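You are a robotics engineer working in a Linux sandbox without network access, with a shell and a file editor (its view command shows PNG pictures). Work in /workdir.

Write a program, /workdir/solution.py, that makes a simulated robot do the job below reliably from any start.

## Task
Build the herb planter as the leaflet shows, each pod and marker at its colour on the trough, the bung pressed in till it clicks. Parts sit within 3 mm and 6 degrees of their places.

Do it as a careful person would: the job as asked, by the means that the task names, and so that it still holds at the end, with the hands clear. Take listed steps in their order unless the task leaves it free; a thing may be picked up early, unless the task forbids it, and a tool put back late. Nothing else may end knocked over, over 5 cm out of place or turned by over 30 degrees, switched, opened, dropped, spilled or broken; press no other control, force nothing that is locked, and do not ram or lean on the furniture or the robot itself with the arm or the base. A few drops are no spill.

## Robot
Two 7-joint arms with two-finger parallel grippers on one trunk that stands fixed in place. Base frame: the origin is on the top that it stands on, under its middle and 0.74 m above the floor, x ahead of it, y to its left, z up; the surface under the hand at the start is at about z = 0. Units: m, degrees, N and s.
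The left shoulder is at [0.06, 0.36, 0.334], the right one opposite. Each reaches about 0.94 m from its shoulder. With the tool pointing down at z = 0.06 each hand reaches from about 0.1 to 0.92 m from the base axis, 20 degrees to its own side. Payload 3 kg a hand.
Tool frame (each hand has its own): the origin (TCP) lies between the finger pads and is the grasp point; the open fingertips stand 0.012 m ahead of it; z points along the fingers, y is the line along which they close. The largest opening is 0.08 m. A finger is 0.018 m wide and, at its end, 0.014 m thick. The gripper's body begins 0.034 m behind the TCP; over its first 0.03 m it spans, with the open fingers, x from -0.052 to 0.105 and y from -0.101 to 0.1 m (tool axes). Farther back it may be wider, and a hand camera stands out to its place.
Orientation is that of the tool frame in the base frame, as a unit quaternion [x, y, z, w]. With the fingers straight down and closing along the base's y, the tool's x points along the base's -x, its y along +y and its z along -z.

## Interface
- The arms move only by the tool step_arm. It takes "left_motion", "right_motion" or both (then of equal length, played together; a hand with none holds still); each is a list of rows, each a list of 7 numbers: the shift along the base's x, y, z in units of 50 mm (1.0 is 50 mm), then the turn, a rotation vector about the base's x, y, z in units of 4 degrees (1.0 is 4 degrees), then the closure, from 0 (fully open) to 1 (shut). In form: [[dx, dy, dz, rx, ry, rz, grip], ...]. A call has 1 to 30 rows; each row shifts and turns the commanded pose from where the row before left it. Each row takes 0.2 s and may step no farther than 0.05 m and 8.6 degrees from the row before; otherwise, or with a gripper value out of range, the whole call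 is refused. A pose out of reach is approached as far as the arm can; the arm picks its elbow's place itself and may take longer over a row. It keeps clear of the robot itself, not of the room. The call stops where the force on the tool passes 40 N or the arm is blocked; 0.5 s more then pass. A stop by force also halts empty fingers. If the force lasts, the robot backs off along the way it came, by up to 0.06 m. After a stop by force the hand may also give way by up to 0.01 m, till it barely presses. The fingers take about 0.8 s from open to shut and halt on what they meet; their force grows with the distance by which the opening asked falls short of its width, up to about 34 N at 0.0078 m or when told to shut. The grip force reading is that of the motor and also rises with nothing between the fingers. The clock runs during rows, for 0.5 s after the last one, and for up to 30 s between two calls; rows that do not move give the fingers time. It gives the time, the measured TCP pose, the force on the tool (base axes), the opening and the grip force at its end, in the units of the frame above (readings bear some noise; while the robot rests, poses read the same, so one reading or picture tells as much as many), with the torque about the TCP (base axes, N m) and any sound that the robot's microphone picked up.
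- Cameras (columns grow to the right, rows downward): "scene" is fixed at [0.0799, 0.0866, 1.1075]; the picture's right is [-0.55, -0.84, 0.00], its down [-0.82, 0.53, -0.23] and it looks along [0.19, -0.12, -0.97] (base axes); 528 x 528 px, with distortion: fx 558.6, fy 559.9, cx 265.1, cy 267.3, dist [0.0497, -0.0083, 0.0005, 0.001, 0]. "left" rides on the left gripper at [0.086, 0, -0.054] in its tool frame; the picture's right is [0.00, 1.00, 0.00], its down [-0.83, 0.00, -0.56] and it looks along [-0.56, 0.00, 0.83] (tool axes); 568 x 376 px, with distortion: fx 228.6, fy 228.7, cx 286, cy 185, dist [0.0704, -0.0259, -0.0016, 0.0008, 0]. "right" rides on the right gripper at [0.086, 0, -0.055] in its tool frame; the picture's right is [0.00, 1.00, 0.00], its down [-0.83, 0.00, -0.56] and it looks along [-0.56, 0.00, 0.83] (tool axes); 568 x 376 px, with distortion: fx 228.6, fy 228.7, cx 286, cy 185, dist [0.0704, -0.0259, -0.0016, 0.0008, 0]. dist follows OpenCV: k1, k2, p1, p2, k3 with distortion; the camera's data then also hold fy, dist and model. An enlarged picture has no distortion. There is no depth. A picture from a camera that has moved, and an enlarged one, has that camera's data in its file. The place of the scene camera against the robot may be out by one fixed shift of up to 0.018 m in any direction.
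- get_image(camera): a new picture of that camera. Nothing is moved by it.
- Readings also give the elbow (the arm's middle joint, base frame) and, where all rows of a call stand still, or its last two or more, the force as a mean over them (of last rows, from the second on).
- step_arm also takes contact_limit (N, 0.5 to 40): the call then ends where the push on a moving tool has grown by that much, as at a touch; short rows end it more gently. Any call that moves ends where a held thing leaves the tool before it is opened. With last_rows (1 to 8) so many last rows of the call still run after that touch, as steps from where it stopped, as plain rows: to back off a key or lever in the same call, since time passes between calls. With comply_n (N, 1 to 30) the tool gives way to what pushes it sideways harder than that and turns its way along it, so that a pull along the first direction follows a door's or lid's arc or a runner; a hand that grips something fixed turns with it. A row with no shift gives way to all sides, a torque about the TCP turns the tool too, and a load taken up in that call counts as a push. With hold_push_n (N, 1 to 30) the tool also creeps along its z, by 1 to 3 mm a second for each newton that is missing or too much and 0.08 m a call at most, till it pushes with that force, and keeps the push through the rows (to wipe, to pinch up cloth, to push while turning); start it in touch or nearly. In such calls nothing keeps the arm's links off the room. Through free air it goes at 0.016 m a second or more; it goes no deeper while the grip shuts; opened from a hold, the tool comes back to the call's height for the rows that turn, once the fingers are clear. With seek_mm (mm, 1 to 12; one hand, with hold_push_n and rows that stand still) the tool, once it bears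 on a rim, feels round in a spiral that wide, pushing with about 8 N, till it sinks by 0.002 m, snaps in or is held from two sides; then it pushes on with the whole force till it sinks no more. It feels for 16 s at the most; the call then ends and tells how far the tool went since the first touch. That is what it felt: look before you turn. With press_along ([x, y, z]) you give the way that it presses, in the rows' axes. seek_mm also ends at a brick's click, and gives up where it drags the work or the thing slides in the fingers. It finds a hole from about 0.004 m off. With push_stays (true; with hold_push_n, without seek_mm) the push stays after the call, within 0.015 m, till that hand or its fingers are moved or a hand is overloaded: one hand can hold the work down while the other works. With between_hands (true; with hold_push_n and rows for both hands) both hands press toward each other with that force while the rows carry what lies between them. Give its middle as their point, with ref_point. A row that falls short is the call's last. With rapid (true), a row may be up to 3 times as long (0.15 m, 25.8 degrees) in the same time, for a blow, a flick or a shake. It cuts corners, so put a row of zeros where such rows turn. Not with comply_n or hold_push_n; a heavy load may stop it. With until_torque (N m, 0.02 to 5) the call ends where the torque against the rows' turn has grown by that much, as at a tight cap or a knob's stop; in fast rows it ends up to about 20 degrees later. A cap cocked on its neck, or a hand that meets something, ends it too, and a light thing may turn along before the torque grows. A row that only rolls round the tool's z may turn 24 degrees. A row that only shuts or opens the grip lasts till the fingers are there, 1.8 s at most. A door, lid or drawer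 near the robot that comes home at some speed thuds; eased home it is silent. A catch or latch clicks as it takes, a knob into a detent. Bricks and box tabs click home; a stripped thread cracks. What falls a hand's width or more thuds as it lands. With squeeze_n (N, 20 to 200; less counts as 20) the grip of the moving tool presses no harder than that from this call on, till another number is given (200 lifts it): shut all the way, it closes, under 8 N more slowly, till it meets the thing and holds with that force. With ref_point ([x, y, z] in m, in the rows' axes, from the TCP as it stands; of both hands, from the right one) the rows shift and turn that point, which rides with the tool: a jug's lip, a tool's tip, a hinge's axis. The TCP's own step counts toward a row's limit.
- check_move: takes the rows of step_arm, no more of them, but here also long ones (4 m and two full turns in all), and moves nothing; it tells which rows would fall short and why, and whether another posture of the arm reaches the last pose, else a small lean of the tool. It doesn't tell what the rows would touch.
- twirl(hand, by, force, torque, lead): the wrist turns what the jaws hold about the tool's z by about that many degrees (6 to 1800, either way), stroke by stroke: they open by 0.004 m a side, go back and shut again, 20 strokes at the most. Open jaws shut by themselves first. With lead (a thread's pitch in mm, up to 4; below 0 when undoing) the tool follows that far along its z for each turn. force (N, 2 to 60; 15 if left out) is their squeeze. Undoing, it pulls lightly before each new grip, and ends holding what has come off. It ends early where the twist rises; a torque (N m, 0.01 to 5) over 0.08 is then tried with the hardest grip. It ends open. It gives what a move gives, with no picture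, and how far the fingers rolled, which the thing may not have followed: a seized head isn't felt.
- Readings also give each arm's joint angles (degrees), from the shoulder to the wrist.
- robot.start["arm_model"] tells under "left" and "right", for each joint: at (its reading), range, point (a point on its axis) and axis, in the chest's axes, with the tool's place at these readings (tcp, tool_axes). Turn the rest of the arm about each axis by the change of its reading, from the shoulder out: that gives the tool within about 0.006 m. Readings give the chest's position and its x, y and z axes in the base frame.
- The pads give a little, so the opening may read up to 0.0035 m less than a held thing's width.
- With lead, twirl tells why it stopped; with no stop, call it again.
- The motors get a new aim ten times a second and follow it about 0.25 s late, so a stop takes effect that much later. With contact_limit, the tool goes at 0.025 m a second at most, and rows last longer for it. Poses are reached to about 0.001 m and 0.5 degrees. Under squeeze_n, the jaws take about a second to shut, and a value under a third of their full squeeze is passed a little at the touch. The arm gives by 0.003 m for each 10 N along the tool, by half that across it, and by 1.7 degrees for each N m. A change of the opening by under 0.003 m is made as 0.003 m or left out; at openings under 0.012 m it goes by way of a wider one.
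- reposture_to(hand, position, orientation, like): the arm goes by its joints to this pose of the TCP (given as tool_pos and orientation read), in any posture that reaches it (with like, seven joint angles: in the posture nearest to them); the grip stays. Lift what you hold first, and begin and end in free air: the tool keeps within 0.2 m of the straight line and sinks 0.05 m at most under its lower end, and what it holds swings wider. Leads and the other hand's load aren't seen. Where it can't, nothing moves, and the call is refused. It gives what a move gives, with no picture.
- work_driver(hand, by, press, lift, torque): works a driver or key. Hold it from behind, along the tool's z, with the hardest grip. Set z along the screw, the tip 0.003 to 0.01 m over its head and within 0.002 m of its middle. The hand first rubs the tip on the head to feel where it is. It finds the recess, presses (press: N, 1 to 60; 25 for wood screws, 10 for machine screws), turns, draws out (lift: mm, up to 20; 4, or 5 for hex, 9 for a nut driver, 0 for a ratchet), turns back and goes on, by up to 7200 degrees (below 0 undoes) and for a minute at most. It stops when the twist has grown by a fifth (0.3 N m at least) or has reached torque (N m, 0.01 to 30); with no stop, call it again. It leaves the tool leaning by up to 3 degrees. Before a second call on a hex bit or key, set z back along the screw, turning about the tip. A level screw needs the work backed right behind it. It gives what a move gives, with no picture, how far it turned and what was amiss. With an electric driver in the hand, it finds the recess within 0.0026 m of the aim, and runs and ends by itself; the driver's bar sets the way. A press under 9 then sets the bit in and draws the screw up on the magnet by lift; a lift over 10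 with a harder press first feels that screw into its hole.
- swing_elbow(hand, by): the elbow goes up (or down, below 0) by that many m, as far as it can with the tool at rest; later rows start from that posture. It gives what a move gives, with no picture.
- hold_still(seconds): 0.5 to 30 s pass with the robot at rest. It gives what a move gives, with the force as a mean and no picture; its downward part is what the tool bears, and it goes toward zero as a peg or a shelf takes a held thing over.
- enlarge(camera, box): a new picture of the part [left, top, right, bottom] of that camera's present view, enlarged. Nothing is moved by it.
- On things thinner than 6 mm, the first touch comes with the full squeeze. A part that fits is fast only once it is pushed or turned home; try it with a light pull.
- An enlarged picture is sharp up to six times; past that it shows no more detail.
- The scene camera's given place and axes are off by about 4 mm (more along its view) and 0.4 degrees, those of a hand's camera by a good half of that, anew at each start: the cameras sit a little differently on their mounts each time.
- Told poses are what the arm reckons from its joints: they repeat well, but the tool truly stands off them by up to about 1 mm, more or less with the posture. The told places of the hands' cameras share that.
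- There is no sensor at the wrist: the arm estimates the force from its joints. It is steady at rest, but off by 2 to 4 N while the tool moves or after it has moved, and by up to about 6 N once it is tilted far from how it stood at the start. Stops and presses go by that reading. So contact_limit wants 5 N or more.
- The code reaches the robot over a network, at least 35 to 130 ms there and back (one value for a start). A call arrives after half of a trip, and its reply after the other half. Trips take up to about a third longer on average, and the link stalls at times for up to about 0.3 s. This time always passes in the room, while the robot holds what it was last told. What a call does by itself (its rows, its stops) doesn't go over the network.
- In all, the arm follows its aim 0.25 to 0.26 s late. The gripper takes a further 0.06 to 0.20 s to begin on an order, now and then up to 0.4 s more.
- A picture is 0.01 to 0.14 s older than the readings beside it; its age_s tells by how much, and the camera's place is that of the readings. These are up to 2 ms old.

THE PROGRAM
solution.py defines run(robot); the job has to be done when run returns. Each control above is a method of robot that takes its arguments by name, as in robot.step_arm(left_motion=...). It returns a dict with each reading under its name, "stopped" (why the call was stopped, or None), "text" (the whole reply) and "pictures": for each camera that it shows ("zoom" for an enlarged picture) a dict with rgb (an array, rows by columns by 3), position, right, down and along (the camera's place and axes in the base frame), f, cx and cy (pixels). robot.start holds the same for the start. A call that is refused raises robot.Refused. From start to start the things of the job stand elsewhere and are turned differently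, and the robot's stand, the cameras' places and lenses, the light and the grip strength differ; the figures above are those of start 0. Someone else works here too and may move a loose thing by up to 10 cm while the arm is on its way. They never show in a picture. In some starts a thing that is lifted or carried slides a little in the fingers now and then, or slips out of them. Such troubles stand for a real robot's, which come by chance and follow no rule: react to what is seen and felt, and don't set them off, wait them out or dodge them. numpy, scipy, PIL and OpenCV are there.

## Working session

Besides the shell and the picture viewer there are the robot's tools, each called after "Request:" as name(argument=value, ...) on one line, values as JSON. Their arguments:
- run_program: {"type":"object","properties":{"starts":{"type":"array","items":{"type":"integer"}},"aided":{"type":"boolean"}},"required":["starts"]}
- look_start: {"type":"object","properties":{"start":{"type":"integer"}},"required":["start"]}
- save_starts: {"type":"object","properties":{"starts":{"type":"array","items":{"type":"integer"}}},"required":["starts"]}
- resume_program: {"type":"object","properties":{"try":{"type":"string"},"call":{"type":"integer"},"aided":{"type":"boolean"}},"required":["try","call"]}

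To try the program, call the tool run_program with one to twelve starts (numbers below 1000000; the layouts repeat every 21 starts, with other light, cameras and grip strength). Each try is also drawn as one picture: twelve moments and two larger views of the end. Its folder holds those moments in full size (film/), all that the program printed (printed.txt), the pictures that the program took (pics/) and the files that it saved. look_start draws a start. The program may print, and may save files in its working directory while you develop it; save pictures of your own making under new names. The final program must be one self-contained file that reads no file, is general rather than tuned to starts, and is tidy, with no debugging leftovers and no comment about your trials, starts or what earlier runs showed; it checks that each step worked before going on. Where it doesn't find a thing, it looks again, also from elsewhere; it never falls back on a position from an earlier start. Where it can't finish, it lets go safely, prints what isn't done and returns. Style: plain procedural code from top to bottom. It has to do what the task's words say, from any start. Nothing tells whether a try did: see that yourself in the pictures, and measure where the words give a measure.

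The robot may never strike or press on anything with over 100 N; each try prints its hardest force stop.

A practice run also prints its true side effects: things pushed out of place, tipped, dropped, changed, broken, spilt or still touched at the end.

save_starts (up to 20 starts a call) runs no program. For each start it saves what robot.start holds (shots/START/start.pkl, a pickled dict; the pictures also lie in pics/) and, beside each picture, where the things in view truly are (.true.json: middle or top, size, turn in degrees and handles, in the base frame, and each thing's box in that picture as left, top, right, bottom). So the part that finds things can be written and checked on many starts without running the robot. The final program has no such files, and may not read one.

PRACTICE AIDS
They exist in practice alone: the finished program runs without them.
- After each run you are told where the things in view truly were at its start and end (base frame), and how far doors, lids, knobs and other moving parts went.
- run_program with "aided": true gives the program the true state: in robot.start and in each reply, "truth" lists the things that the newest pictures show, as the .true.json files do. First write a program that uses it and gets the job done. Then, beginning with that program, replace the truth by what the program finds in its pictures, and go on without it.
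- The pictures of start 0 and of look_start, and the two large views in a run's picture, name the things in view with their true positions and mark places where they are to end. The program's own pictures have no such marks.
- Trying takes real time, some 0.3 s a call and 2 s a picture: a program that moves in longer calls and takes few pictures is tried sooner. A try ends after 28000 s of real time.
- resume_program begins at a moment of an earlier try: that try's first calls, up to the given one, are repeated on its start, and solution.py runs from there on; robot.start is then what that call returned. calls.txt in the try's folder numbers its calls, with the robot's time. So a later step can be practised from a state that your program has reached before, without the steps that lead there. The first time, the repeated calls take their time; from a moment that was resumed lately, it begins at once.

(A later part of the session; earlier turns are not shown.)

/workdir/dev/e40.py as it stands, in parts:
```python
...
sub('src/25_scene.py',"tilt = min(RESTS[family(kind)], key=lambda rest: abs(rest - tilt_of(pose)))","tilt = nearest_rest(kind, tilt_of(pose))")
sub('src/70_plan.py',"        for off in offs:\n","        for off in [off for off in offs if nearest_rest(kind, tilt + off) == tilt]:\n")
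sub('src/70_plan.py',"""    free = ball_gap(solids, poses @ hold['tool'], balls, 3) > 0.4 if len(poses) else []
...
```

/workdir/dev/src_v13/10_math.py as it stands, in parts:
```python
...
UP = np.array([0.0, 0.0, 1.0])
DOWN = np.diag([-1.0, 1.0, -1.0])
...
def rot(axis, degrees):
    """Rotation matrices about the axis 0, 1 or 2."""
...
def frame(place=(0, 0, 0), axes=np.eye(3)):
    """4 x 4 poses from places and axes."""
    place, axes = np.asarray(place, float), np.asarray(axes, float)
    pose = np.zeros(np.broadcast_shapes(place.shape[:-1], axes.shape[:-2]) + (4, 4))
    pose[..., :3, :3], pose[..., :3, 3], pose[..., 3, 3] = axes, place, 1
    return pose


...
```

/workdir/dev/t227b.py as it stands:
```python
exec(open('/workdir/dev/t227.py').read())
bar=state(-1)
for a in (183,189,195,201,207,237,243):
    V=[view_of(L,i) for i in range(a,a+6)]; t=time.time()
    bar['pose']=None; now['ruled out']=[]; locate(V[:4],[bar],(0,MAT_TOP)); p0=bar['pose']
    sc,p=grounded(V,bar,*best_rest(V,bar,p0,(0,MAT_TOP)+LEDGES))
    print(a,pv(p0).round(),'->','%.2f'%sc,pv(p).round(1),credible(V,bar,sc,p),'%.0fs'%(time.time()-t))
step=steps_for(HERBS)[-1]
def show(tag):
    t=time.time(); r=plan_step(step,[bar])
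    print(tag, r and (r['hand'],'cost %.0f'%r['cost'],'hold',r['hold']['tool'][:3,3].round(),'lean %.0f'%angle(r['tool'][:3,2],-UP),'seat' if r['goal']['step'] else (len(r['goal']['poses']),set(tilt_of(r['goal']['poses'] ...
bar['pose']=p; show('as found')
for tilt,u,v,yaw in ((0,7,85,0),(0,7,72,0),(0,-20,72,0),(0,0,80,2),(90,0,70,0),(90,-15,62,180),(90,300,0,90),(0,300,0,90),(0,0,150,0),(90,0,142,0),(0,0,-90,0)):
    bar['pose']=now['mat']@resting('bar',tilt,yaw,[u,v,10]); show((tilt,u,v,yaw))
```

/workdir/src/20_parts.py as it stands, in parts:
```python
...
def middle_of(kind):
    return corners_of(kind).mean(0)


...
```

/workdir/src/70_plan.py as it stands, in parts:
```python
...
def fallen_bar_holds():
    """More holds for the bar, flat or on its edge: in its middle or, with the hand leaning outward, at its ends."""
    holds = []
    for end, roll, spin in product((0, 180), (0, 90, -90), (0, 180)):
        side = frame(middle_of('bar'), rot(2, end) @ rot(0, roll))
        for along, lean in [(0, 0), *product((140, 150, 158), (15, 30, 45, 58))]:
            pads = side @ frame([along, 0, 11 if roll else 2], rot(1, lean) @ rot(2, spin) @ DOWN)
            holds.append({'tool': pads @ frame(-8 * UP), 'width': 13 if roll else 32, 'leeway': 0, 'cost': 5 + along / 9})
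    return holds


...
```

```bash
cd /workdir && cat src/75_survey.py src/80_handle.py src/90_run.py
```

```text
# ---------------------------------------------------------------- looking round

# The hand, the point that it looks at (in the mat's frame), and the bearing, slant and distance of its view.
VIEWPOINTS = [('left', (0, 20, 40), 0, 42, 340), ('left', (-60, 0, 40), -90, 12, 400),
              ('left', (-200, -30, 40), 180, 15, 390), ('right', (250, 0, 40), 0, 25, 400),
              ('right', (290, 0, 40), 70, 8, 420), ('right', (40, 0, 40), 100, 30, 380),
              ('right', (230, -20, 40), 180, 15, 400)]
MORE_VIEWPOINTS = [('right', (0, -50, 30), 15, 45, 300), ('right', (150, -170, 0), -150, 10, 340),
                   ('left', (-280, 0, 30), 20, 25, 360), ('left', (-120, -160, 0), 160, 10, 340),
                   ('right', (400, 30, 0), -40, 20, 380), ('left', (0, 110, 30), -90, 0, 330)]

# The heights at which a fallen part is sought: in the trough, wedged beside it, on it and on the plate.
LEDGES = (SEAT_HEIGHTS['post'][0], 31, 45, 58, TOP, SEAT_HEIGHTS['dome'][0])
SEARCH_ORDER = ['plate', 'bar', 'post', 'float', 'tube', 'pod', 'marker', 'bung', 'dome', 'basket']


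def views_from(hand, target, bearing, slant, reach):
    return wide_views(hand) if aim_camera(hand, np.array(target, float), bearing, slant, reach) else []


def views_over_mat(hand, target, *sight):
    return views_from(hand, carry(now['mat'], target), *sight)


def locate_lost(views, floors):
    kinds = dict.fromkeys(part['kind'] for part in lost_parts())
    for kind in sorted(kinds, key=lambda kind: SEARCH_ORDER.index(family(kind))):
        locate(views, [part for part in lost_parts() if part['kind'] == kind], floors)


def sight_trough(hands):
    """Looks down from high up, with one hand after the other, until the trough is seen; gives the views and it."""
    views = []
    for hand, (target, bearing) in zip(hands, (((330, -90, 30), 0), ((330, 60, 30), -60), ((330, -240, 30), 60))):
        views += views_from(hand, target, bearing, 5, 470)
        trough = find_trough(views) if views else None
        if trough is not None:
            return views, trough
    return views, None


def survey():
    """Finds the trough, the leaflet and the parts, and gives the order of the herbs' labels; None if that fails."""
    now.update({'trough': None, 'fixtures': UNSEEN, 'ruled out': [], 'camera fix': dict.fromkeys(HANDS, np.eye(4)),
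                'colour cast': dict.fromkeys(HANDS, np.zeros(2))})
    for part in now['parts']:
        part['pose'] = None
    views, trough = sight_trough(('left', 'left', 'right'))
    if trough is None:
        return None
    now['mat'] = trough
    for viewpoint in VIEWPOINTS:
        views += views_over_mat(*viewpoint)
    balance_colours(views, trough)
    now['mat'] = now['trough'] = calibrate(views, trough)
    balance_colours(views, now['trough'])
    fixtures = placed(now['mat'], GROUND + HOLDERS) + [find_leaflet(views)]
    for viewpoint in MORE_VIEWPOINTS + [None]:
        now['fixtures'] = fixtures
        locate_lost(views, (0, MAT_TOP))
        herbs = read_labels(views)
        if viewpoint is None or (herbs and not lost_parts()):
            return herbs
        now['fixtures'] = fixtures + UNSEEN[:2]
        views += views_over_mat(*viewpoint)


def regain_trough(hand):
    """Finds the trough anew after it has been moved."""
    _, trough = sight_trough([hand] * 3)
    if trough is None:
        raise Setback('the trough is nowhere to be seen')
    set_trough(trough @ frame(axes=rot(2, 180 * (trough[:3, 0] @ now['trough'][:3, 0] < 0))))


def hands_for(spot):
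    """The hands, the one on the side of a spot first."""
    return HANDS if spot[1] > now['mat'][1, 3] else HANDS[::-1]


def examine(part, far_views):
    """Looks closely at a part that has been seen from afar; if it is not there after all, that place is ruled out.
    The bar is too long to be seen from any nearer, so the far views count as well."""
    middle = box_of(part).mean(0)
    views = list(islice(views_round(part, hands_for(middle)), 2)) + (far_views if part['kind'] == 'bar' else [])
    if not views:
        return True
    score, pose = grounded(views, part, *best_rest(views, part, part['pose'], (0, MAT_TOP) + LEDGES))
    if credible(views, part, score, pose):
        part['pose'] = levelled(part['kind'], pose)
        return True
    now['ruled out'].append((part['kind'], middle))
    part['pose'] = None
    return False


def find_lost(views, floors):
    """Looks in some views for the lost parts and examines what it finds, a few times over if that proves wrong."""
    for _ in range(3):
        lost = lost_parts()
        locate_lost(views, floors)
        if all([examine(part, views) for part in lost if part['pose'] is not None]):
            return


def search(part):
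    """Looks for a lost part: round the place where it was last seen, then everywhere."""
    last = part['last pose']
    spot = carry(now['mat'], [0, 0, 0]) if last is None else carry(last, middle_of(part['kind']))
    spot[2] = 30
    near, far = hands_for(spot)
    inward = -90 if near == 'left' else 90
    sights = [(near, spot, inward, 5, 340), (near, spot, 0, 25, 340), (near, spot, 180, 15, 340),
              (far, spot, -inward, 15, 380)]
    sights += [(hand, carry(now['mat'], target), *sight) for hand, target, *sight in VIEWPOINTS + MORE_VIEWPOINTS]
    views, now['ruled out'] = [], []
    part['searches'] += 1
    for count, sight in enumerate(sights, 1):
        views += views_from(*sight)
        for floors in ((0, MAT_TOP), LEDGES) if count in (2, 4, 8, 11, len(sights)) and views else ():
            find_lost(views, floors)
            if part['pose'] is not None:
                return True
    return False
# ---------------------------------------------------------------- taking and placing

GENTLE_GRIP, FIRM_GRIP = 20, 200
TOUCH = 7
LIGHT_PUSH, JAM = 10, 25
BUNG_PUSHES = (30, 35, 40)
SHUT_TIPS = 12.8
LOW_EYE = TOP + 55

# The plate's way in: how far its lowest corner is from its place along, across and up, and the plate's two tilts.
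PLATE_WAY = [(2.5, 2.5, 10, 2, 7), (2.5, 2.5, 3, 2, 7), (-1.2, 2.5, 3, 2, 7), (-1.2, 2.5, 3, 0, 7),
             (-0.5, -1.4, 3, 0, 7), (-0.5, -1.4, 3, 0, 0), (-0.3, -0.5, 3, 0, 0)]


def go_to(hand, joints):
    there = travel(hand, joints)
    play(hand, [np.zeros(6)] * (1 if there else 5))
    if not there:
        raise Setback('the %s arm found no free way' % hand)


def come_down(hand, tool, way, height, leeway=0):
    """Lines the tool up with a pose where it is, then comes down along a way to a height over it, slowly at the end.
    Gives how far above that height it has ended, as after a touch; some leeway may be allowed for that."""
    start = aim_of(hand)
    above = max(height, (start[:3, 3] - tool[:3, 3]) @ way)
    stops = [start] + [shifted(tool, way * level) for level in (above, min(above, max(height, 7)), height)]
    rows = [row for one, two, stride in zip(stops, stops[1:], (5, 4.5, 1.5)) for row in rows_to(one, two, stride)]
    play(hand, rows + [np.zeros(6)], contact_limit=TOUCH + 2)
    miss = (tool_of(hand) - stops[-1])[:3, 3]
    if np.linalg.norm(miss - way * np.clip(miss @ way, 0, leeway)) > 3.2:
        now['missed'][hand].append(tool)
        raise Setback('the %s hand was held up on its way down' % hand)
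    return miss @ way


def rise(hand):
    """Takes a hand, with what it holds, straight up until it is clear of everything; after a stop it starts anew."""
    for _ in range(3):
        scene = scene_for(hand)
        tools = np.array([shifted(tool_of(hand), height * UP) for height in range(0, 260, 10)])
        clear = ball_gap(scene['solids'], tools, scene['balls']) > 19
        top = tools[clear.argmax() if clear.any() else 12]
        slow = shifted(tools[0], UP * min(18, top[2, 3] - tools[0][2, 3]))
        if clear[0] or not play(hand, rows_to(tools[0], slow, 6) + rows_to(slow, top, 15) + [np.zeros(6)]):
            return


def refit(views, part, spreads):
    """Corrects a loose part's pose from close views. One that stood square is taken to stand so still, unless they
    speak against it; in its holder it cannot lean far. If they should show it and do not, it is lost; the last view
    alone decides that where more than a sliver of the part should show in it."""
    kind, hiders = part['kind'], solids_around(part)
    shown, whole = (fit(views[-1:], kind, part['pose'], [[0.1] * 6], solids)[2] for solids in (hiders, []))
    if shown < 20:
        return
    score, pose = rated(views, part, part['pose'], spreads)
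    if score < SURE:
        other_score, other = best_rest(views, part, pose, (0, MAT_TOP, TOP))
        if other_score > max(SURE, 1.3 * score):
            score, pose = other_score, other
    score, pose = grounded(views, part, score, pose)
    if tilt_of(part['pose']) < 1 < tilt_of(pose):
        square = rated(views, part, part['pose'], [[*spread[:2], 1, 0.2, 0.2, spread[5]] for spread in spreads])
        homes = np.reshape(HOLDER_PLACES.get(family(kind), []), (-1, 3))
        in_holder = (np.linalg.norm(carry(now['mat'], homes) - square[1][:3, 3], axis=1) < 5).any()
        leans = not (in_holder and tilt_of(pose) > 6) and outdoes(views, kind, pose, square[1], hiders)
        if square[0] > LIKELY and not leans:
            score, pose = square
    if shown > whole / 3:
        score = min(score, fit(views[-1:], kind, pose, [[0.5] * 6], hiders, slack=0.5)[0])
    if score < 0.8 * LIKELY:
        now['missed'][views[-1]['hand']].append(views[-1]['tool'])
        lose(part, 'is not where it was')
    part['pose'] = levelled(kind, pose)


def take(plan):
    """Looks at a part from above, then from nearer, grips it and lifts it."""
    part, hand, hold = plan['part'], plan['hand'], plan['hold']
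    kind = part['kind']
    set_jaws(hand, hold['width'] + SPARE_OPENING)
    go_to(hand, plan['joints'])
    pose, way, views = plan['pose'], unit((plan['top'] - plan['tool'])[:3, 3]), []
    for height, spreads in ((24, [[6, 6, 2, 5, 5, 8], [2, 2, 1.5, 4, 4, 3]]), (0, [[1.5, 1.5, 1.5, 3, 3, 2]])):
        views.append(close_up(hand, box_of(part), 6 + height / 2))
        refit(views, part, spreads)
        pose = spun_like(kind, part['pose'], pose)
        tool = pose @ hold['tool']
        balls = np.vstack([PALM_BALLS, finger_balls(opening_of(hand))])
        if np.linalg.norm((tool - plan['tool'])[:3, 3]) > 12 or ball_gap(solids_around(part), tool, balls) < -1.5:
            raise Setback('the %s has to be taken another way' % kind)
        if come_down(hand, tool, way, height, hold['leeway']) > 0.8 and not height:
            play(hand, [np.append(0.8 * way, np.zeros(3)), np.zeros(6)])
    for squeeze in (GENTLE_GRIP, FIRM_GRIP) if kind in ('bar', 'post', 'bung') else (GENTLE_GRIP,):
        set_jaws(hand, 0, squeeze_n=squeeze)
    if not -4 < opening_of(hand) - hold['width'] < 2:
        set_jaws(hand, max(opening_of(hand), hold['width']) + SPARE_OPENING)
        now['missed'][hand].append(tool)
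        raise Setback('the fingers did not close on the %s' % kind)
    in_hand = inverse(tool_of(hand)) @ pose
    in_hand[1, 3] -= carry(in_hand, hold['tool'][:3, 3])[1]
    part.update({'in hand': in_hand, 'gripped': in_hand, 'hold': hold, 'width': opening_of(hand),
                 'bound for': plan['goal']['step'], 'has stuck': False})
    now['held'][hand] = part
    attempt(rise, hand)


def look_in_hand(hand, views):
    """Measures how the part sits in the fingers: as it was gripped, unless the pictures show that it has slid or,
    beyond that, turned."""
    part, tool = now['held'][hand], tool_of(hand)
    kind, hiders, gripped = part['kind'], things_around(part), tool @ part['gripped']
    close = [0.8, 0.6, 0.8, 0.6, 0.5, 0.6]
    _, pose, _ = fit(views, kind, gripped, [close], hiders, tool, 0.15)
    for spreads in ([[2, 0.6, 3.5, 0.6, 0.5, 0.6], close], [[4, 1, 5, 2, 10, 3], [1.5, 0.6, 1.5, 1, 3, 1]]):
        _, rival, _ = best_of([fit(views, kind, shifted(gripped, -drop * UP), spreads, hiders, tool, 0.15)
                               for drop in (1, 6, 12)])
        if outdoes(views, kind, rival, pose, hiders):
            pose, part['gripped'] = rival, inverse(tool) @ rival
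    part.update({'pose': pose, 'in hand': inverse(tool) @ pose})


def track_trough(views, part):
    """Corrects the trough's pose from close views round a part; tells whether they show it. The farther it seems to
    have moved, the better the match has to be."""
    hiders = [solid for other in now['parts'] if other['pose'] is not None
              for solid in placed(other['pose'], solids_of(other['kind']))]
    pivot = frame([*part['pose'][:2, 3], TOP], now['trough'][:3, :3])
    spreads = [[3, 3, 1, 0.1, 0.1, 1], [0.7, 0.7, 0.7, 0.1, 0.1, 0.3]]
    score, pose, seen = fit(views, 'trough', now['trough'], spreads, hiders, pivot, 0.15)
    moved = np.linalg.norm(carry(pose, corners_of('trough')) - carry(now['trough'], corners_of('trough')), axis=1).max()
    if score > LIKELY + min(moved, 4.5) / 20 and seen > 12:
        set_trough(pose)
        return True
    return False


def look_at_trough(hand, views):
    """Gives how the trough's pose has changed, by some views or else by a wider one. If it has gone from its place,
    it is sought anew."""
    before, part = now['trough'], now['held'][hand]
    if not (track_trough(views, part) or track_trough([close_up(hand, carry(before, corners_of('trough')))], part)):
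        regain_trough(hand)
        raise Setback('the trough was not where it had been')
    return now['trough'] @ inverse(before)


def peer_from(hand, offset):
    """Measures the trough from a little way off, where it shows better, and comes back; gives how it has changed."""
    row = np.append(offset, np.zeros(3)) / 4
    play(hand, [row] * 4 + [np.zeros(6)] * 2)
    change = look_at_trough(hand, [])
    play(hand, [-row] * 4 + [np.zeros(6)] * 2)
    return change


def eye_height(hand):
    return (tool_of(hand) @ MOUNT[hand])[2, 3]


def line_up(hand, pose, step):
    """Looks at the held part and its seat, comes down to just over the rim, and looks again until the part stands
    square over it. Gives the part's pose at the seat as it is seen from there. The bar hides its seat, and a camera
    that is nearly level with the trough's top cannot tell where a seat is, so these look from elsewhere first."""
    part = now['held'][hand]
    kind, planned = part['kind'], part['in hand']
    depth = depth_of(kind) if step else 0
    if step and kind == 'bar':
        pose = peer_from(hand, -55 * now['trough'][:3, 1]) @ pose
    elif step and eye_height(hand) < LOW_EYE + 3:
        pose = peer_from(hand, (LOW_EYE + 45 - eye_height(hand)) * UP) @ pose
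    for look in range(4):
        views = [close_up(hand, box_of(part))]
        seat_shows = step and kind != 'bar' and eye_height(hand) > LOW_EYE
        if seat_shows:
            mouth = [(x, y, depth + z) for x in (-30, 30) for y in (-30, 30) for z in (0, 20)]
            views.append(close_up(hand, carry(pose, mouth)))
        look_in_hand(hand, views)
        if seat_shows:
            pose = look_at_trough(hand, views) @ pose
        if np.linalg.norm(turn_between(planned, part['in hand'])) > 6:
            raise Setback('the %s has turned in the fingers' % kind)
        pose = spun_like(kind, pose, part['pose'])
        askew = np.linalg.norm(turn_between(part['pose'], pose))
        if look and askew < 0.3 + 0.15 * look and np.linalg.norm((pose - part['pose'])[:2, 3]) < 2:
            break
        come_down(hand, pose @ inverse(part['in hand']), UP, depth + 5)
    return pose


def sink(hand, place):
    """Takes the TCP over a place, then down to it until it touches, slowly at both ends; gives how far short it is."""
    start = aim_of(hand)
    over = frame([*place[:2], start[2, 3]], start[:3, :3])
    way = max(0, start[2, 3] - place[2] + 1.5)
    stops = [shifted(over, -UP * depth) for depth in (0, min(9, way), max(min(9, way), way - 6), way)]
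    rows = rows_to(start, over, 2)
    for upper, lower, stride in zip(stops, stops[1:], (1, 3.5, 1)):
        rows += rows_to(upper, lower, stride)
    play(hand, rows + [np.zeros(6)], contact_limit=TOUCH)
    return tool_of(hand)[2, 3] - place[2]


def tuck_in(hand, pose):
    """Gets the plate, which has hardly any play, past the rim: a corner dips in first, then an end and a side are
    slid to their walls and laid level. Gives the TCP's place for the plate's seat."""
    in_hand = now['held'][hand]['in hand']
    sides = np.sign([inverse(in_hand)[0, 3], inverse(in_hand)[1, 0], 1])
    corner, tools = corners_of('plate')[-1] * sides * [1, 1, 0], [aim_of(hand)]
    for along, across, up, pitch, roll in PLATE_WAY:
        tipped = frame(corner + sides * [-along, -across, up], rot(1, sides[0] * pitch) @ rot(0, -sides[1] * roll))
        tools.append(pose @ tipped @ frame(-corner) @ inverse(in_hand))
    rows = [row for one, two in zip(tools, tools[1:]) for row in rows_to(one, two, 1)]
    if play(hand, rows + [np.zeros(6)], contact_limit=2 * TOUCH):
        raise Setback('the plate has caught on the rim')
    return tools[-1][:3, 3] - PLATE_WAY[-1][2] * UP


def insert(hand, place, short):
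    """Lowers the held part into its seat. Where it catches, it is pushed a little and, unless it is the plate, which
    would jam, it feels round. One that stops well inside for a second time may have slid in the fingers, and is left
    for a look to judge. The bung, which is pressed home later, need only sink a little past its first touch."""
    part = now['held'][hand]
    kind, depth = part['kind'], depth_of(part['kind'])
    left = sink(hand, place)
    usual = (short + 1.5, short + max(2, depth / 7))
    wanted, allowed = {'plate': (0.6, 0.6), 'bung': (depth - 2, max(depth, left) - 2)}.get(kind, usual)
    if part['has stuck']:
        allowed = max(allowed, 0.4 * depth)
    if left > wanted:
        play(hand, [np.zeros(6)] * 6, hold_push_n=LIGHT_PUSH, press_along=[0, 0, -1])
        left = sink(hand, np.append(aim_of(hand)[:2, 3], place[2]))
    if left > allowed and kind != 'plate':
        play(hand, [np.zeros(6)] * 3, hold_push_n=LIGHT_PUSH, seek_mm=3, press_along=[0, 0, -1], contact_limit=JAM)
        left = sink(hand, np.append(aim_of(hand)[:2, 3], place[2]))
    if left > allowed:
        part['has stuck'] = True
        raise Setback('the %s stuck %.0f mm short of its seat' % (kind, left))


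def let_go(hand):
    """Eases off before opening, or the hand would spring down onto what lies under the fingertips."""
    part = now['held'][hand]
    spring = np.clip((tool_of(hand) - aim_of(hand))[2, 3], 0, 3)
    play(hand, [[0, 0, spring + 0.3, 0, 0, 0]])
    set_jaws(hand, part['width'] + SPARE_OPENING)
    now['held'][hand] = None
    rise(hand)
    part['pose'] = levelled(part['kind'], settled(part))


def put(hand, goal):
    """Carries the held part over its goal, lines it up, lowers it until it sits, and lets go."""
    part, step = now['held'][hand], goal['step']
    kind = part['kind']
    holds = [{'tool': inverse(part['in hand']), 'width': part['width']}]
    if np.abs(carry(part['hold']['tool'] @ part['in hand'], corners_of(kind)) - corners_of(kind)).max() < 3:
        holds.append(part['hold'])
    stances = (stance(hand, part, ways_to_put(part, hold, goal), joints_of(hand)) for hold in holds)
    chosen = next(filter(None, stances), None)
    if chosen is None:
        raise Setback('the %s cannot be put there as it is held' % kind)
    go_to(hand, chosen['joints'])
    short = chosen['pose'][2, 3] - seat_pose(step)[2, 3] if step else 0
    pose = line_up(hand, shifted(chosen['pose'], -short * UP), step)
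    place = pose[:3, 3] - tool_of(hand)[:3, :3] @ part['in hand'][:3, 3]
    now['heard'], part['bound for'] = '', step
    if step:
        insert(hand, tuck_in(hand, pose) if kind == 'plate' else place, short)
    else:
        sink(hand, place)
    let_go(hand)
    part['shifts'] += 1
    if step:
        part.update(pose=levelled(kind, pose), seat=None if step['spare'] else step, checked=False)


def carry_to_spot(hand):
    """Takes the held part over a free spot, turning it only about the vertical."""
    part = now['held'][hand]
    middle = box_of(part).mean(0)
    tools = [frame([*spot[:2], middle[2]], rot(2, yaw)) @ shifted(tool_of(hand), -middle)
             for spot in free_spots(part, 5) for yaw in range(0, 360, 30)]
    joints = best_posture(hand, tools) if tools else None
    if joints is not None:
        go_to(hand, joints)


def set_down(hand):
    """Frees a hand of its part on a free spot: in one of the ways that it can rest, or failing that as it is held."""
    part = now['held'][hand]
    for tilt in sorted(RESTS[family(part['kind'])], key=lambda rest: abs(rest - tilt_of(part['pose']))):
        for goal in resting_goals(part, tilt) if now['held'][hand] else []:
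            if now['held'][hand]:
                attempt(put, hand, goal)
    if now['held'][hand]:
        attempt(carry_to_spot, hand)
    if now['held'][hand]:
        part['bound for'] = None
        sink(hand, tool_of(hand)[:3, 3] - UP * (box_of(part)[:, 2].min() + 5))
        let_go(hand)
        lose(part, 'has been set down as it was held')


def attempt(action, *arguments):
    """Gives an action's result, or None after a setback, from which the hands back off."""
    try:
        return action(*arguments)
    except Setback as setback:
        print('Setback: %s.' % setback)
    for hand in HANDS:
        attempt(rise, hand)
    return None


def has_clicked():
    return 'snap' in now['heard'] or 'click' in now['heard']


def press_home(part, push):
    """Presses the bung with the shut fingertips until it clicks or, unheard, stands no higher than when it is home."""
    head = corners_of('bung')[-1, 2] + SHUT_TIPS
    ways = ways_to_take(part, {'tool': frame([0, 0, head + depth_of('bung') + 2], DOWN), 'width': -SPARE_OPENING})
    stances = {hand: stance(hand, part, ways, joints_of(hand)) for hand in HANDS}
    chosen = cheapest(dict(option, hand=hand) for hand, option in stances.items() if option)
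    if chosen is None:
        raise Setback('the bung cannot be reached')
    hand, home = chosen['hand'], np.append(chosen['tool'][:2, 3], SEAT_HEIGHTS['bung'][0] + head)
    set_jaws(hand, 0, squeeze_n=GENTLE_GRIP)
    go_to(hand, chosen['joints'])
    come_down(hand, chosen['tool'], UP, 3)
    sink(hand, home)
    play(hand, [[0, 0, -1, 0, 0, 0]] * 26, contact_limit=push)
    left = tool_of(hand)[2, 3] - home[2]
    rise(hand)
    if not has_clicked() and abs(left) > 1.5:
        raise Setback('the bung has not clicked home')
    return True


def seated_pose(views, part):
    """How well some views show a part that has been put on its seat, and its pose there."""
    track_trough(views, part)
    kind, hiders = part['kind'], solids_around(part)
    seated = fit(views, kind, part['pose'], [[1.2, 1.2, 1.2, 1.5, 1.5, 1]], hiders)
    spreads = [[4, 4, 5, 7, 7, 2], [1.5, 1.5, 1.5, 2, 2, 1]]
    loose = best_of([fit(views, kind, shifted(part['pose'], height * UP), spreads, hiders) for height in (0, 7, 14)])
    score, pose, seen = loose if outdoes(views, kind, loose[1], seated[1], hiders) else seated
    return score * min(1, seen / 20), pose


def confirm(part):
    """Checks in a picture that a part sits at its seat, and from other sides as well if there is doubt, if it has
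    stuck before, or if it is the bar, whose far end does not show from where it was let go."""
    hands = sorted(HANDS, key=lambda hand: np.linalg.norm((tool_of(hand) - part['pose'])[:3, 3]))
    score, pose = seated_pose([close_up(hands[0], box_of(part), 25)], part)
    views, more = [], views_round(part, hands)
    fewest = 2 if part['has stuck'] else 1 if part['kind'] == 'bar' else 0
    for count in range(3):
        if score > SURE and sits_at(part['seat'], pose) and count >= fewest:
            return
        views += islice(more, 1)
        score, pose = seated_pose(views, part)
    if score < (SURE + LIKELY) / 2:
        lose(part, 'does not show at its seat')
    if not sits_at(part['seat'], pose):
        part.update(pose=levelled(part['kind'], pose), seat=None)
        raise Setback('the %s does not sit right' % part['kind'])
# ---------------------------------------------------------------- the job

MOST_GOES = 16

# After how many steps the planter is looked over, before the next ones cover or hem in these parts, and at the end.
STAGES = [(4, ('basket',)), (7, ('pod',)), (18, STANDING), (19, STANDING)]


def steps_for(herbs):
    """The leaflet's steps in their order: the kind of part and its place on the trough."""
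    pots = [(k * PITCH, 8) for k in (-1, 0, 1)]
    steps = [('plate', (0, 8)),
             *[('basket', pot) for pot in pots],
             *[(herb + ' pod', pot) for herb, pot in zip(herbs, pots)],
             *[('dome', pot) for pot in pots],
             *[(herb + ' marker', (pot[0], -39)) for herb, pot in zip(herbs, pots)],
             ('bung', (-121, -30)), ('tube', (121, -30)), ('float', (121, -30)),
             *[('post', place) for place in POST_PLACES],
             ('bar', (0, 8))]
    return [{'kind': kind, 'place': place, 'spare': False, 'goes': 0} for kind, place in steps]


def parts_for(step):
    """The loose parts that could serve a step, after a search for any that have gone missing."""
    for part in lost_parts():
        if part['pose'] is None and not part['searches']:
            search(part)
    parts = [part for part in now['parts'] if part['kind'] == step['kind'] and part['seat'] is None]
    if all(part['pose'] is None for part in parts) and parts[0]['searches'] < 3:
        search(parts[0])
    if all(part['pose'] is None for part in parts):
        raise Setback('the %s is nowhere to be seen' % step['kind'])
    return [part for part in parts if part['pose'] is not None]


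def move_part(plan):
    """Takes a part and puts it at its goal; if that fails three times, it is set down."""
    part, hand, step = plan['part'], plan['hand'], plan['goal']['step']
    take(plan)
    for _ in range(3):
        if now['held'][hand]:
            attempt(put, hand, seat_goal(part, step) if step else plan['goal'])
    if now['held'][hand]:
        set_down(hand)


def bring_part(step):
    """Makes one move toward having a part at a step's seat, unless one has already fallen into place. To redo an
    earlier step, the bar has to come off first."""
    parts, bar = parts_for(step), now['parts'][-1]
    for part in parts:
        if sits_at(step, part['pose']):
            part.update(seat=step, checked=False)
            return
    if step['kind'] != 'bar' and bar['pose'] is not None and bar['pose'][2, 3] > 2 * TOP:
        bar['seat'], parts = None, [bar]
        plan = plan_to_spot(bar)
    else:
        plan = plan_step(step, parts)
    if plan is None:
        lose(parts[0], 'cannot be taken as it seems to lie')
    move_part(plan)


def try_step(step):
    """One go at a step: brings a part if its seat is empty, and checks the one that is there."""
    if not parts_at(step):
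        bring_part(step)
    for part in parts_at(step):
        if part['kind'] != 'bung':
            confirm(part)
        elif not any(attempt(press_home, part, push) or has_clicked() for push in BUNG_PUSHES):
            lose(part, 'does not go home')
        part['checked'] = True


def steps_left(steps):
    return [step for step in steps if not any(part['checked'] for part in parts_at(step))]


def work_through(steps):
    """Works on the first step that is not done, until none is left or one has had too many goes; tells which."""
    while steps_left(steps):
        step = steps_left(steps)[0]
        if step['goes'] == MOST_GOES:
            return False
        step['goes'] += 1
        attempt(try_step, step)
    return True


def build(steps):
    """Does the steps in stages. After each, a camera goes to where the whole planter shows, and what no longer sits
    at its seat is put back. Gives the steps that are left."""
    for count, families in STAGES:
        if not work_through(steps[:count]):
            break
        travel('right', REST)
        aim_camera('left', carry(now['trough'], (0, 0, 100)), 0, 38, 290)
        doubt(families)
    work_through(steps)
    return steps_left(steps)


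def finish(left):
    """Frees and parks the hands, and tells what is left to do."""
    for hand in HANDS:
        if now['held'][hand]:
            attempt(set_down, hand)
        rise(hand)
        travel(hand, REST)
    print('Not done: %s.' % ', '.join(step['kind'] for step in left) if left else 'The planter is built.')


def begin(robot):
    now.clear()
    now.update({'robot': robot, 'trough': None, 'fixtures': UNSEEN, 'lens': robot.start['pictures'], 'heard': '',
                'missed': {hand: [] for hand in HANDS}, 'closure': dict.fromkeys(HANDS, 0),
                'held': dict.fromkeys(HANDS), 'tool offset': dict.fromkeys(HANDS, np.zeros(3))})
    now['parts'] = [{'kind': step['kind'], 'pose': None, 'last pose': None, 'seat': None, 'checked': False,
                     'bound for': None, 'has stuck': False, 'searches': 1, 'shifts': 0} for step in steps_for(HERBS)]
    note(robot.start)
    now['aim'] = {hand: tool_of(hand) for hand in HANDS}


def run(robot):
    begin(robot)
    travel('right', REST)
    herbs = survey() or survey()
    if herbs is None:
        print('The trough or its labels could not be made out.')
    finish(build(steps_for(herbs)) if herbs else steps_for(HERBS))
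```

```bash
cd /workdir && sed -n 95,306p src/65_find.py
```

```text
                pose = frame(axes=rot(2, yaw)) @ rest
                pose[:2, 3] -= carry(pose, anchor)[:2]
                around = carry(pose, outer)
                around = around[around[:, 2] > floor - 5]
                shares = [volume_at(volume, seeds[:, None] + points).mean(1) for volume, points in
                          ((telling, carry(pose, key)), (whole, carry(pose, inner)), (whole, around))]
                scores = (shares[0] + shares[1]) / 2 - 0.7 * shares[2]
                for _ in range(count):
                    best = scores.argmax()
                    found.append((scores[best], tilt, shifted(pose, seeds[best])))
                    scores[np.linalg.norm(seeds - seeds[best], axis=1) < 25] = -1
    return varied(kind, found, anchor, count) if found else []


def levelled(kind, pose):
    """The same pose of a part; a round one is spun so that its x axis lies level."""
    if not is_round(kind):
        return pose
    across = np.cross(UP, pose[:3, 2]) + [1e-4, 0, 0]
    across = unit(across - (across @ pose[:3, 2]) * pose[:3, 2])
    return frame(pose[:3, 3], np.array([across, np.cross(pose[:3, 2], across), pose[:3, 2]]).T)


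def spun_like(kind, pose, like):
    """The same pose of a part; a round one is spun so that it differs least from another pose."""
    return frame(pose[:3, 3], tip_onto(like[:3, 2], pose[:3, 2]) @ like[:3, :3]) if is_round(kind) else pose


def colour_share(views, part, pose):
    """How much of what some views should show of a part in this pose has its colours. Where another part of such a
    colour stands behind it, that tells nothing."""
    colours, hiders, shares = telling_colours(part['kind']), solids_around(part), []
    points = carry(pose, np.vstack(probes_of(part['kind'])[:2]))
    alike = [placed(other['pose'], [solid])[0] for other in now['parts'] for colour, solid in PIECES[other['kind']]
             if other is not part and other['pose'] is not None and colour in colours]
    for view in views:
        samples, shown = samples_at(view, points[None])
        eye = camera_of(view)[:3, 3]
        shown[0] &= ~hidden(hiders + hand_solids(view['tool'], view['opening']), eye, points)
        shown[0] &= ~hidden(alike, eye, eye + 3 * (points - eye))
        shares.extend(np.max([likeness(view, colour, samples) for colour in colours], 0)[shown])
    return np.sum(shares) / (len(shares) + 3)


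def rated(views, part, guess, spreads=([6, 6, 2, 5, 5, 8], [2, 2, 2, 5, 5, 4])):
    """Fits a part from a guess. Gives a score for the match, which falls if the pose is impossible, and the pose."""
    score, pose, seen = fit(views, part['kind'], guess, spreads, solids_around(part), slack=0.5)
    gap = support_gap(part, pose)
    return score * seen / (seen + 25) / (1 + max(0, gap - 2) / 12 + max(0, -gap - 2) / 5), pose


def grounded(views, part, score, pose):
    """Prefers a pose in which a part rests on its floor, and square if it nearly is, as far as the pictures allow.
    One that lies is not let sink in, since the fingers must get under its middle."""
    tilt = 180 * round(tilt_of(pose) / 180)
    lying = abs(tilt_of(pose) - tilt) > 9
    if lying:
        rest, spread = shifted(pose, -UP * np.clip(support_gap(part, pose), -6, 6)), [3, 3, 0.3, 2, 2, 2]
    else:
        middle = middle_of(part['kind'])
        axes = tip_onto(pose[:3, 2], UP * np.cos(np.radians(tilt))) @ pose[:3, :3]
        rest = frame(carry(pose, middle) - axes @ middle, axes)
        lowest = carry(rest, corners_of(part['kind']))[:, 2].min()
        floor = min([0, MAT_TOP, lowest + 3], key=lambda height: abs(height - lowest))
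        rest, spread = shifted(rest, UP * (floor - lowest) * (floor in (0, MAT_TOP))), [1.5, 1.5, 1.2, 0.2, 0.2, 2]
    rest_score, rest = rated(views, part, rest, [spread])
    if rest_score > 0.88 * score:
        score, pose = max(score, rest_score), rest
    return score, shifted(pose, UP * lying * np.clip(-support_gap(part, pose), 0, 1.5))


def best_of(entries):
    return max(entries, key=lambda entry: entry[0])


def right_way_up(views, bar, pose):
    """The bar's pose, turned over unless the views show its yellow lamp strip on the underside rather than the top."""
    over, votes = pose @ frame(2 * middle_of('bar'), rot(0, 180)), 0
    strip = np.stack(np.broadcast_arrays(np.arange(-110.0, 111, 5), np.array([[-6.5], [6.5]]), 0), -1)
    for view, (sign, face) in product(views, ((1, pose), (-1, over))):
        eye, points = camera_of(view)[:3, 3], carry(face, strip)
        colours, shown = samples_at(view, points)
        shown &= angle(points - eye, face[:3, 2]) < 80
        shown &= ~hidden(solids_around(bar), eye, points.reshape(-1, 3)).reshape(shown.shape)
        yellow = tint_of(colours[shown])[1] - now['colour cast'][view['hand']][1] < LAMP_TINT
        votes += sign * (yellow.sum() - (~yellow).sum())
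    return over if votes < 0 else pose


def best_rest(views, part, pose, floors):
    """Tries all the ways in which a part can rest about where a pose has it; gives the best score and pose."""
    kind = part['kind']
    lowest = carry(pose, surface_of(kind))[:, 2].min()
    spot = [*carry(pose, middle_of(kind))[:2], max([height for height in floors if height < lowest + 5] or [0])]
    rests = [resting(kind, tilt, yaw, spot) for tilt in RESTS[family(kind)] + [22]
             for yaw in ([0] if is_round(kind) and tilt % 180 == 0 else range(0, 360, 45))]
    best = best_of([rated(views, part, rest) for rest in rests + [pose]])
    slides = range(-42, 43, 14) if kind == 'bar' else [0]
    score, pose = best_of([best] + [rated(views, part, best[1] @ frame([slide, 0, 0])) for slide in slides])
    return score, right_way_up(views, part, pose) if kind == 'bar' else pose


def credible(views, part, score, pose):
    """Whether a find matches well, or fairly well and has the right colours."""
    return score > SURE + 0.05 or (score > LIKELY and colour_share(views, part, pose) > 0.4)


def ruled_out(kind, pose):
    return any(kind == other and np.linalg.norm(carry(pose, middle_of(kind)) - middle) < 15
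               for other, middle in now['ruled out'])


def locate(views, parts, floors):
    """Looks in some views for lost parts of one kind, and notes the poses of those that it finds."""
    kind, parts = parts[0]['kind'], list(parts)
    count = 2 + 4 * len(parts) + len(now['ruled out'])
    tried = [rated(views, parts[0], guess) for _, _, guess in guesses(views, kind, floors, count)]
    homes = [now['mat'] @ frame(place) for place in HOLDER_PLACES.get(family(kind), [])]
    for home in homes + [seat_pose(part['bound for']) for part in parts if part['bound for']]:
        score, pose = rated(views, parts[0], home, [[1, 1, 0.5, 0.3, 0.3, 0.5]])
        tried.append((1.3 * score * (support_gap(parts[0], pose) > -2.5), pose))
    tried = [(score, pose) for score, pose in tried if not ruled_out(kind, pose)]
    for _ in range(len(parts) + 2):
        if not tried or not parts:
            break
        score, pose = best_of(tried)
        middle = carry(pose, middle_of(kind))
        if score < SURE or (kind == 'bung' and score < 0.7):
            score, pose = best_of([(score, pose), best_rest(views, parts[0], pose, floors)])
        score, pose = grounded(views, parts[0], score, pose)
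        body = placed(pose, solids_of(kind))
        tried = [(rating, at) for rating, at in tried if distance(body, carry(at, surface_of(kind)), 5).min() > -3
                 and np.linalg.norm(carry(at, middle_of(kind)) - middle) > 12]
        if credible(views, parts[0], score, pose) and not ruled_out(kind, pose):
            parts.pop(0)['pose'] = levelled(kind, pose)


def trough_in(views):
    """The best score and pose for the trough, from its colour and then its edges."""
    top = colour_volume(views, ['trough'], TOP)[int(TOP / (2 * CELL))]
    cells = CELL * np.stack(np.broadcast_arrays(*np.meshgrid(np.arange(-60, 61), np.arange(-60, 61)), 0), -1)
    matches, fits, spreads = [], [], [[14, 9, 1, 0.2, 0.2, 3], [4, 4, 1, 0.2, 0.2, 1]]
    for yaw in range(0, 180, 3):
        inside = (np.abs(cells @ rot(2, yaw)) <= corners_of('trough')[-1]).all(-1)
        _, match, _, cell = cv2.minMaxLoc(cv2.filter2D(top, -1, np.float32(inside), borderType=cv2.BORDER_CONSTANT))
        matches.append((match, frame([*(AREA[0] + CELL * np.array(cell)), 0], rot(2, yaw))))
    for half_turn in (0, 180):
        for slide in (0, -25, 25, -50, 50):
            pose = best_of(matches)[1] @ frame([slide, 0, 0], rot(2, half_turn))
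            riders = [solid for part in now['parts'] if part['seat']
                      for solid in placed(pose @ inverse(now['trough']) @ part['pose'], solids_of(part['kind']))]
            score, pose, seen = fit(views, 'trough', pose, spreads, riders, slack=1.5)
            fits.append((score * min(1, seen / 80), pose))
    return best_of(fits)


def find_trough(views):
    """The trough's pose, allowing for a light that is warmer or cooler than assumed; None if it is not in the views."""
    score, pose = best_of([trough_in([dict(view, tinge=warmth * WARMER) for view in views])
                           for warmth in (-1, 0, 1, 2)])
    return pose if score > SURE else None


def samples_at(view, points):
    """A view's colours at a grid of points, and which of the points it shows."""
    pixels = project(view, points)
    return cv2.remap(view['smooth'], np.float32(pixels), None, cv2.INTER_LINEAR), in_picture(view, pixels)


def shared_print(views, pose, along, up):
    """For a grid on the x-z plane of a pose, how much the views agree on what is printed there."""
    grid, prints = carry(pose, np.stack(np.broadcast_arrays(along, 0, up[:, None]), -1)), []
    for view in views:
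        if shows(view, grid[::9, ::9].reshape(-1, 3)):
            colours, shown = samples_at(view, grid)
            light = np.log(colours.mean(2) + 8)
            detail = cv2.GaussianBlur(light, (0, 0), 1.2) - cv2.GaussianBlur(light, (0, 0), 5)
            prints.append(np.clip(detail, -0.1, 0.1) * cv2.erode(np.uint8(shown), np.ones((13, 13))))
    prints = np.reshape(prints, (-1, len(up), len(along)))
    return prints.sum(0) ** 2 - (prints ** 2).sum(0)


def find_leaflet(views):
    """A solid round the leaflet, which leans back behind the mat: first its plane, then its stretch of that plane."""
    planes = [now['mat'] @ frame([0, back, 0], rot(2, yaw) @ rot(0, -30))
              for back in range(160, 230, 3) for yaw in np.arange(-7.5, 8, 1.5)]
    plane = max(planes, key=lambda at: shared_print(views, at, np.arange(-140, 240, 2), np.arange(10, 160, 2)).sum())
    along = np.arange(-400, 400, 2)
    printed = cv2.GaussianBlur(shared_print(views, plane, along, np.arange(40, 130, 2)), (0, 0), 1) > 0.006
    middle = along[np.convolve(printed.mean(0), np.ones(LEAFLET_WIDTH // 2), 'same').argmax()]
    return placed(plane, [slab(LEAFLET_WIDTH + 40, 63, 0, 325, middle, 28.5)])[0]


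def read_labels(views):
    """The colours of the three labels on the trough's front, from its left; None if they are not all seen. They often
    lie in shade, so they are told by how each differs from their mean."""
    patch = np.stack(np.broadcast_arrays(np.arange(-21.0, 22, 3), -52.5, np.array([[26.0], [29.0]])), -1)
    samples, solids = [[], [], []], solids_around()
    for view in views:
        eye = camera_of(view)[:3, 3]
        if angle(eye - now['trough'][:3, 3], -now['trough'][:3, 1]) > 70:
            continue
        for k in range(3):
            points = carry(now['trough'], patch + [(k - 1) * PITCH, 0, 0])
            colours, shown = samples_at(view, points)
            samples[k].extend(colours[shown & ~hidden(solids, eye, points.reshape(-1, 3)).reshape(shown.shape)])
    if min(map(len, samples)) < 10:
        return None
    tints = np.array([tint_of(np.mean(some, 0))[:2] for some in samples])
    matches = (tints - tints.mean(0)) @ LABEL_TINTS.T
    order = matches.argmax(1)
    return [HERBS[k] for k in order] if len(set(order)) == 3 and matches.max(1).min() > 0.12 else None
```

```bash
cd /workdir && export OMP_NUM_THREADS=1 OPENBLAS_NUM_THREADS=1 && python3 - <<'P'
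import re
p='src/65_find.py'; s=open(p).read()
s=s.replace("pose @ frame(2 * middle_of('bar'), rot(0, 180)), 0","pose @ frame(2 * middle_of('bar'), rot(1, 180)), 0"); open(p,'w').write(s)
p='src/70_plan.py'; s=open(p).read()
old="""            pads = side @ frame([along, 0, 11 if roll else 2], rot(1, lean) @ rot(2, spin) @ DOWN)
            holds.append({'tool': pads @ frame(-8 * UP), 'width': 13 if roll else 32, 'leeway': 0, 'cost': 5 + along / 9})
"""
new="""            tool = side @ frame([along, 0, 11 if roll else 2], rot(1, lean) @ rot(2, spin) @ DOWN) @ frame(-8 * UP)
            holds.append({'tool': tool, 'width': 13 if roll else 32, 'leeway': 0, 'cost': 5 + along / 9})
"""
assert old in s
open(p,'w').write(s.replace(old,new))
P
cat dev/t227.py dev/lib.py; time python3 dev/t227b.py
```

```text
exec(open('/workdir/dev/lib.py').read())
L=load_run('runs/083_start227')
def state(k):
    reset(); now.update(pickle.loads(L['saves'][k][1])); return now['parts'][-1]
import glob,pickle,sys,time
sys.path.insert(0,'/workdir/dev')
from show import grid
for _f in sorted(glob.glob('/workdir/src/*.py')): exec(compile(open(_f).read(),_f,'exec'))
np.set_printoptions(precision=2,suppress=True,linewidth=170)
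STARTS=[0,1,3,4,5,6,8,9,11,12,14,17]
def reset():
    now.clear(); now['colour cast']={h:np.zeros(2) for h in HANDS}; now['parts']=[]; now['camera fix']={h:np.eye(4) for h in HANDS}
    now['ruled out']=[]; now.update(trough=None,fixtures=[],held={h:None for h in HANDS},missed={h:[] for h in HANDS})
def prep(v):
    v['smooth']=cv2.GaussianBlur(np.float32(v['rgb']),(0,0),0.7); return v
def survey_of(s):
    V,t=pickle.load(open(f'/workdir/runs/012_start{s}/survey.pkl','rb'))
    return [prep(v) for p in V for v in p],t
def kind_of(n):
    for a,b in (('basil','green'),('thyme','purple'),('chives','yellow')):
        if a in n: return n.replace(a,b)
    return n.split()[-1]
def draw(v,items,hiders=(),flip=True,scale=1):
    im=cv2.resize(v['rgb'][:,:,::-1].copy(),None,fx=scale,fy=scale,interpolation=cv2.INTER_CUBIC)
    for kind,pose in items:
        eye=camera_of(v)[:3,3]; P,T,N,C=outline(kind,pose,eye)
        P=P[(P-eye)@camera_of(v)[:3,2]>10]
        if len(P): P=P[~hidden(list(hiders)+hand_solids(v['tool'],v['opening']),eye,P)]
        for a in (project(v,P)+.5)*scale-.5:
            if abs(a).max()<5000: cv2.circle(im,(int(a[0]*16),int(a[1]*16)),14,(255,0,255),-1,cv2.LINE_AA,4)
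    return im[::-1,::-1].copy() if flip else im
def pv(p): return np.concatenate([p[:3,3],[angle(p[:3,2],UP),heading(p[:3,0])]])
def load_run(d):
    d=d if d.startswith('runs') else sorted(glob.glob('/workdir/runs/'+d+'*'))[0]
    L=pickle.load(open(d+'/log.pkl','rb')); L['files']=sorted(glob.glob(d+'/pics/*_zoom.png'),key=lambda f:int(f.split('/')[-1].split('_')[0])); return L
def view_of(L,i):
    v=dict(L['views'][i]); v['rgb']=cv2.imread(L['files'][i])[:,:,::-1].copy(); v['id']=i; return prep(v)
def restore(L,e):
    reset(); now.update(pickle.loads(pickle.dumps(e['state']))); return [view_of(L,i) for i in e['views']],now['parts'][e['idx']]
def label(im,t): cv2.putText(im,t,(5,18),0,.55,(0,255,255),2); return im
import json
def plain_views(d,hands):
    """views of a non-debug run; hands: string of l/r per zoom picture"""
    fs=sorted(glob.glob(d+'/pics/*_zoom.png'),key=lambda f:int(f.split('/')[-1].split('_')[0]))
    out=[]
    for f,h in zip(fs,hands):
        if h=='-': continue
        c=json.load(open(f[:-3]+'json')); c['rgb']=cv2.imread(f)[:,:,::-1].copy()
        v=make_view({'l':'left','r':'right'}[h],c,80); v['id']=len(out); out.append(v)
    return out
183 [ 432. -157.   26.   90.   90.] -> 0.58 [ 445.5 -157.4   26.1   90.   -90.1] True 14s
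189 [ 432. -169.   26.   90.   90.] -> 0.64 [ 445.6 -157.3   26.1   90.7  -90.1] True 16s
195 [ 432. -168.   26.   90.   90.] -> 0.64 [ 445.6 -157.2   26.    90.2  -90.1] True 14s
201 [ 433. -169.   26.   90.   90.] -> 0.63 [ 445.7 -157.1   26.1   90.4  -90.1] True 15s
207 [ 432. -157.   26.   89.   90.] -> 0.64 [ 445.5 -157.3   26.3   90.6  -90.1] True 15s
237 [ 433. -157.   26.   90.   90.] -> 0.67 [ 445.8 -157.4   26.1   90.4  -90.1] True 13s
243 [ 432. -194.   27.   91.   90.] -> 0.65 [ 445.4 -156.9   26.    90.   -90.1] True 14s
as found ('right', 'cost 68', 'hold', array([162.,  18.,   7.]), 'lean 30', (48, {np.float64(0.0), np.float64(64.0)})) 2s
(0, 7, 85, 0) None 2s
(0, 7, 72, 0) None 2s
(0, -20, 72, 0) ('left', 'cost 39', 'hold', array([-160.,    0.,   16.]), 'lean 15', (2, {np.float64(0.0)})) 3s
(0, 0, 80, 2) None 2s
(90, 0, 70, 0) None 1s
(90, -15, 62, 180) ('right', 'cost 74', 'hold', array([164.,  17.,   7.]), 'lean 45', (48, {np.float64(0.0), np.float64(64.0)})) 2s
(90, 300, 0, 90) ('right', 'cost 50', 'hold', array([ 0., 19.,  7.]), 'lean 0', (48, {np.float64(0.0), np.float64(64.0)})) 2s
(0, 300, 0, 90) ('right', 'cost 12', 'hold', array([120.,   0.,  15.]), 'lean 0', 'seat') 0s
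(0, 0, 150, 0) ('right', 'cost 43', 'hold', array([164.,   0.,  14.]), 'lean 45', (2, {np.float64(0.0)})) 2s
(90, 0, 142, 0) ('right', 'cost 69', 'hold', array([162.,  18.,   7.]), 'lean 30', (48, {np.float64(0.0), np.float64(64.0)})) 2s
(0, 0, -90, 0) None 1s
real	2m2.650s
user	2m1.823s
sys	0m0.628s
```

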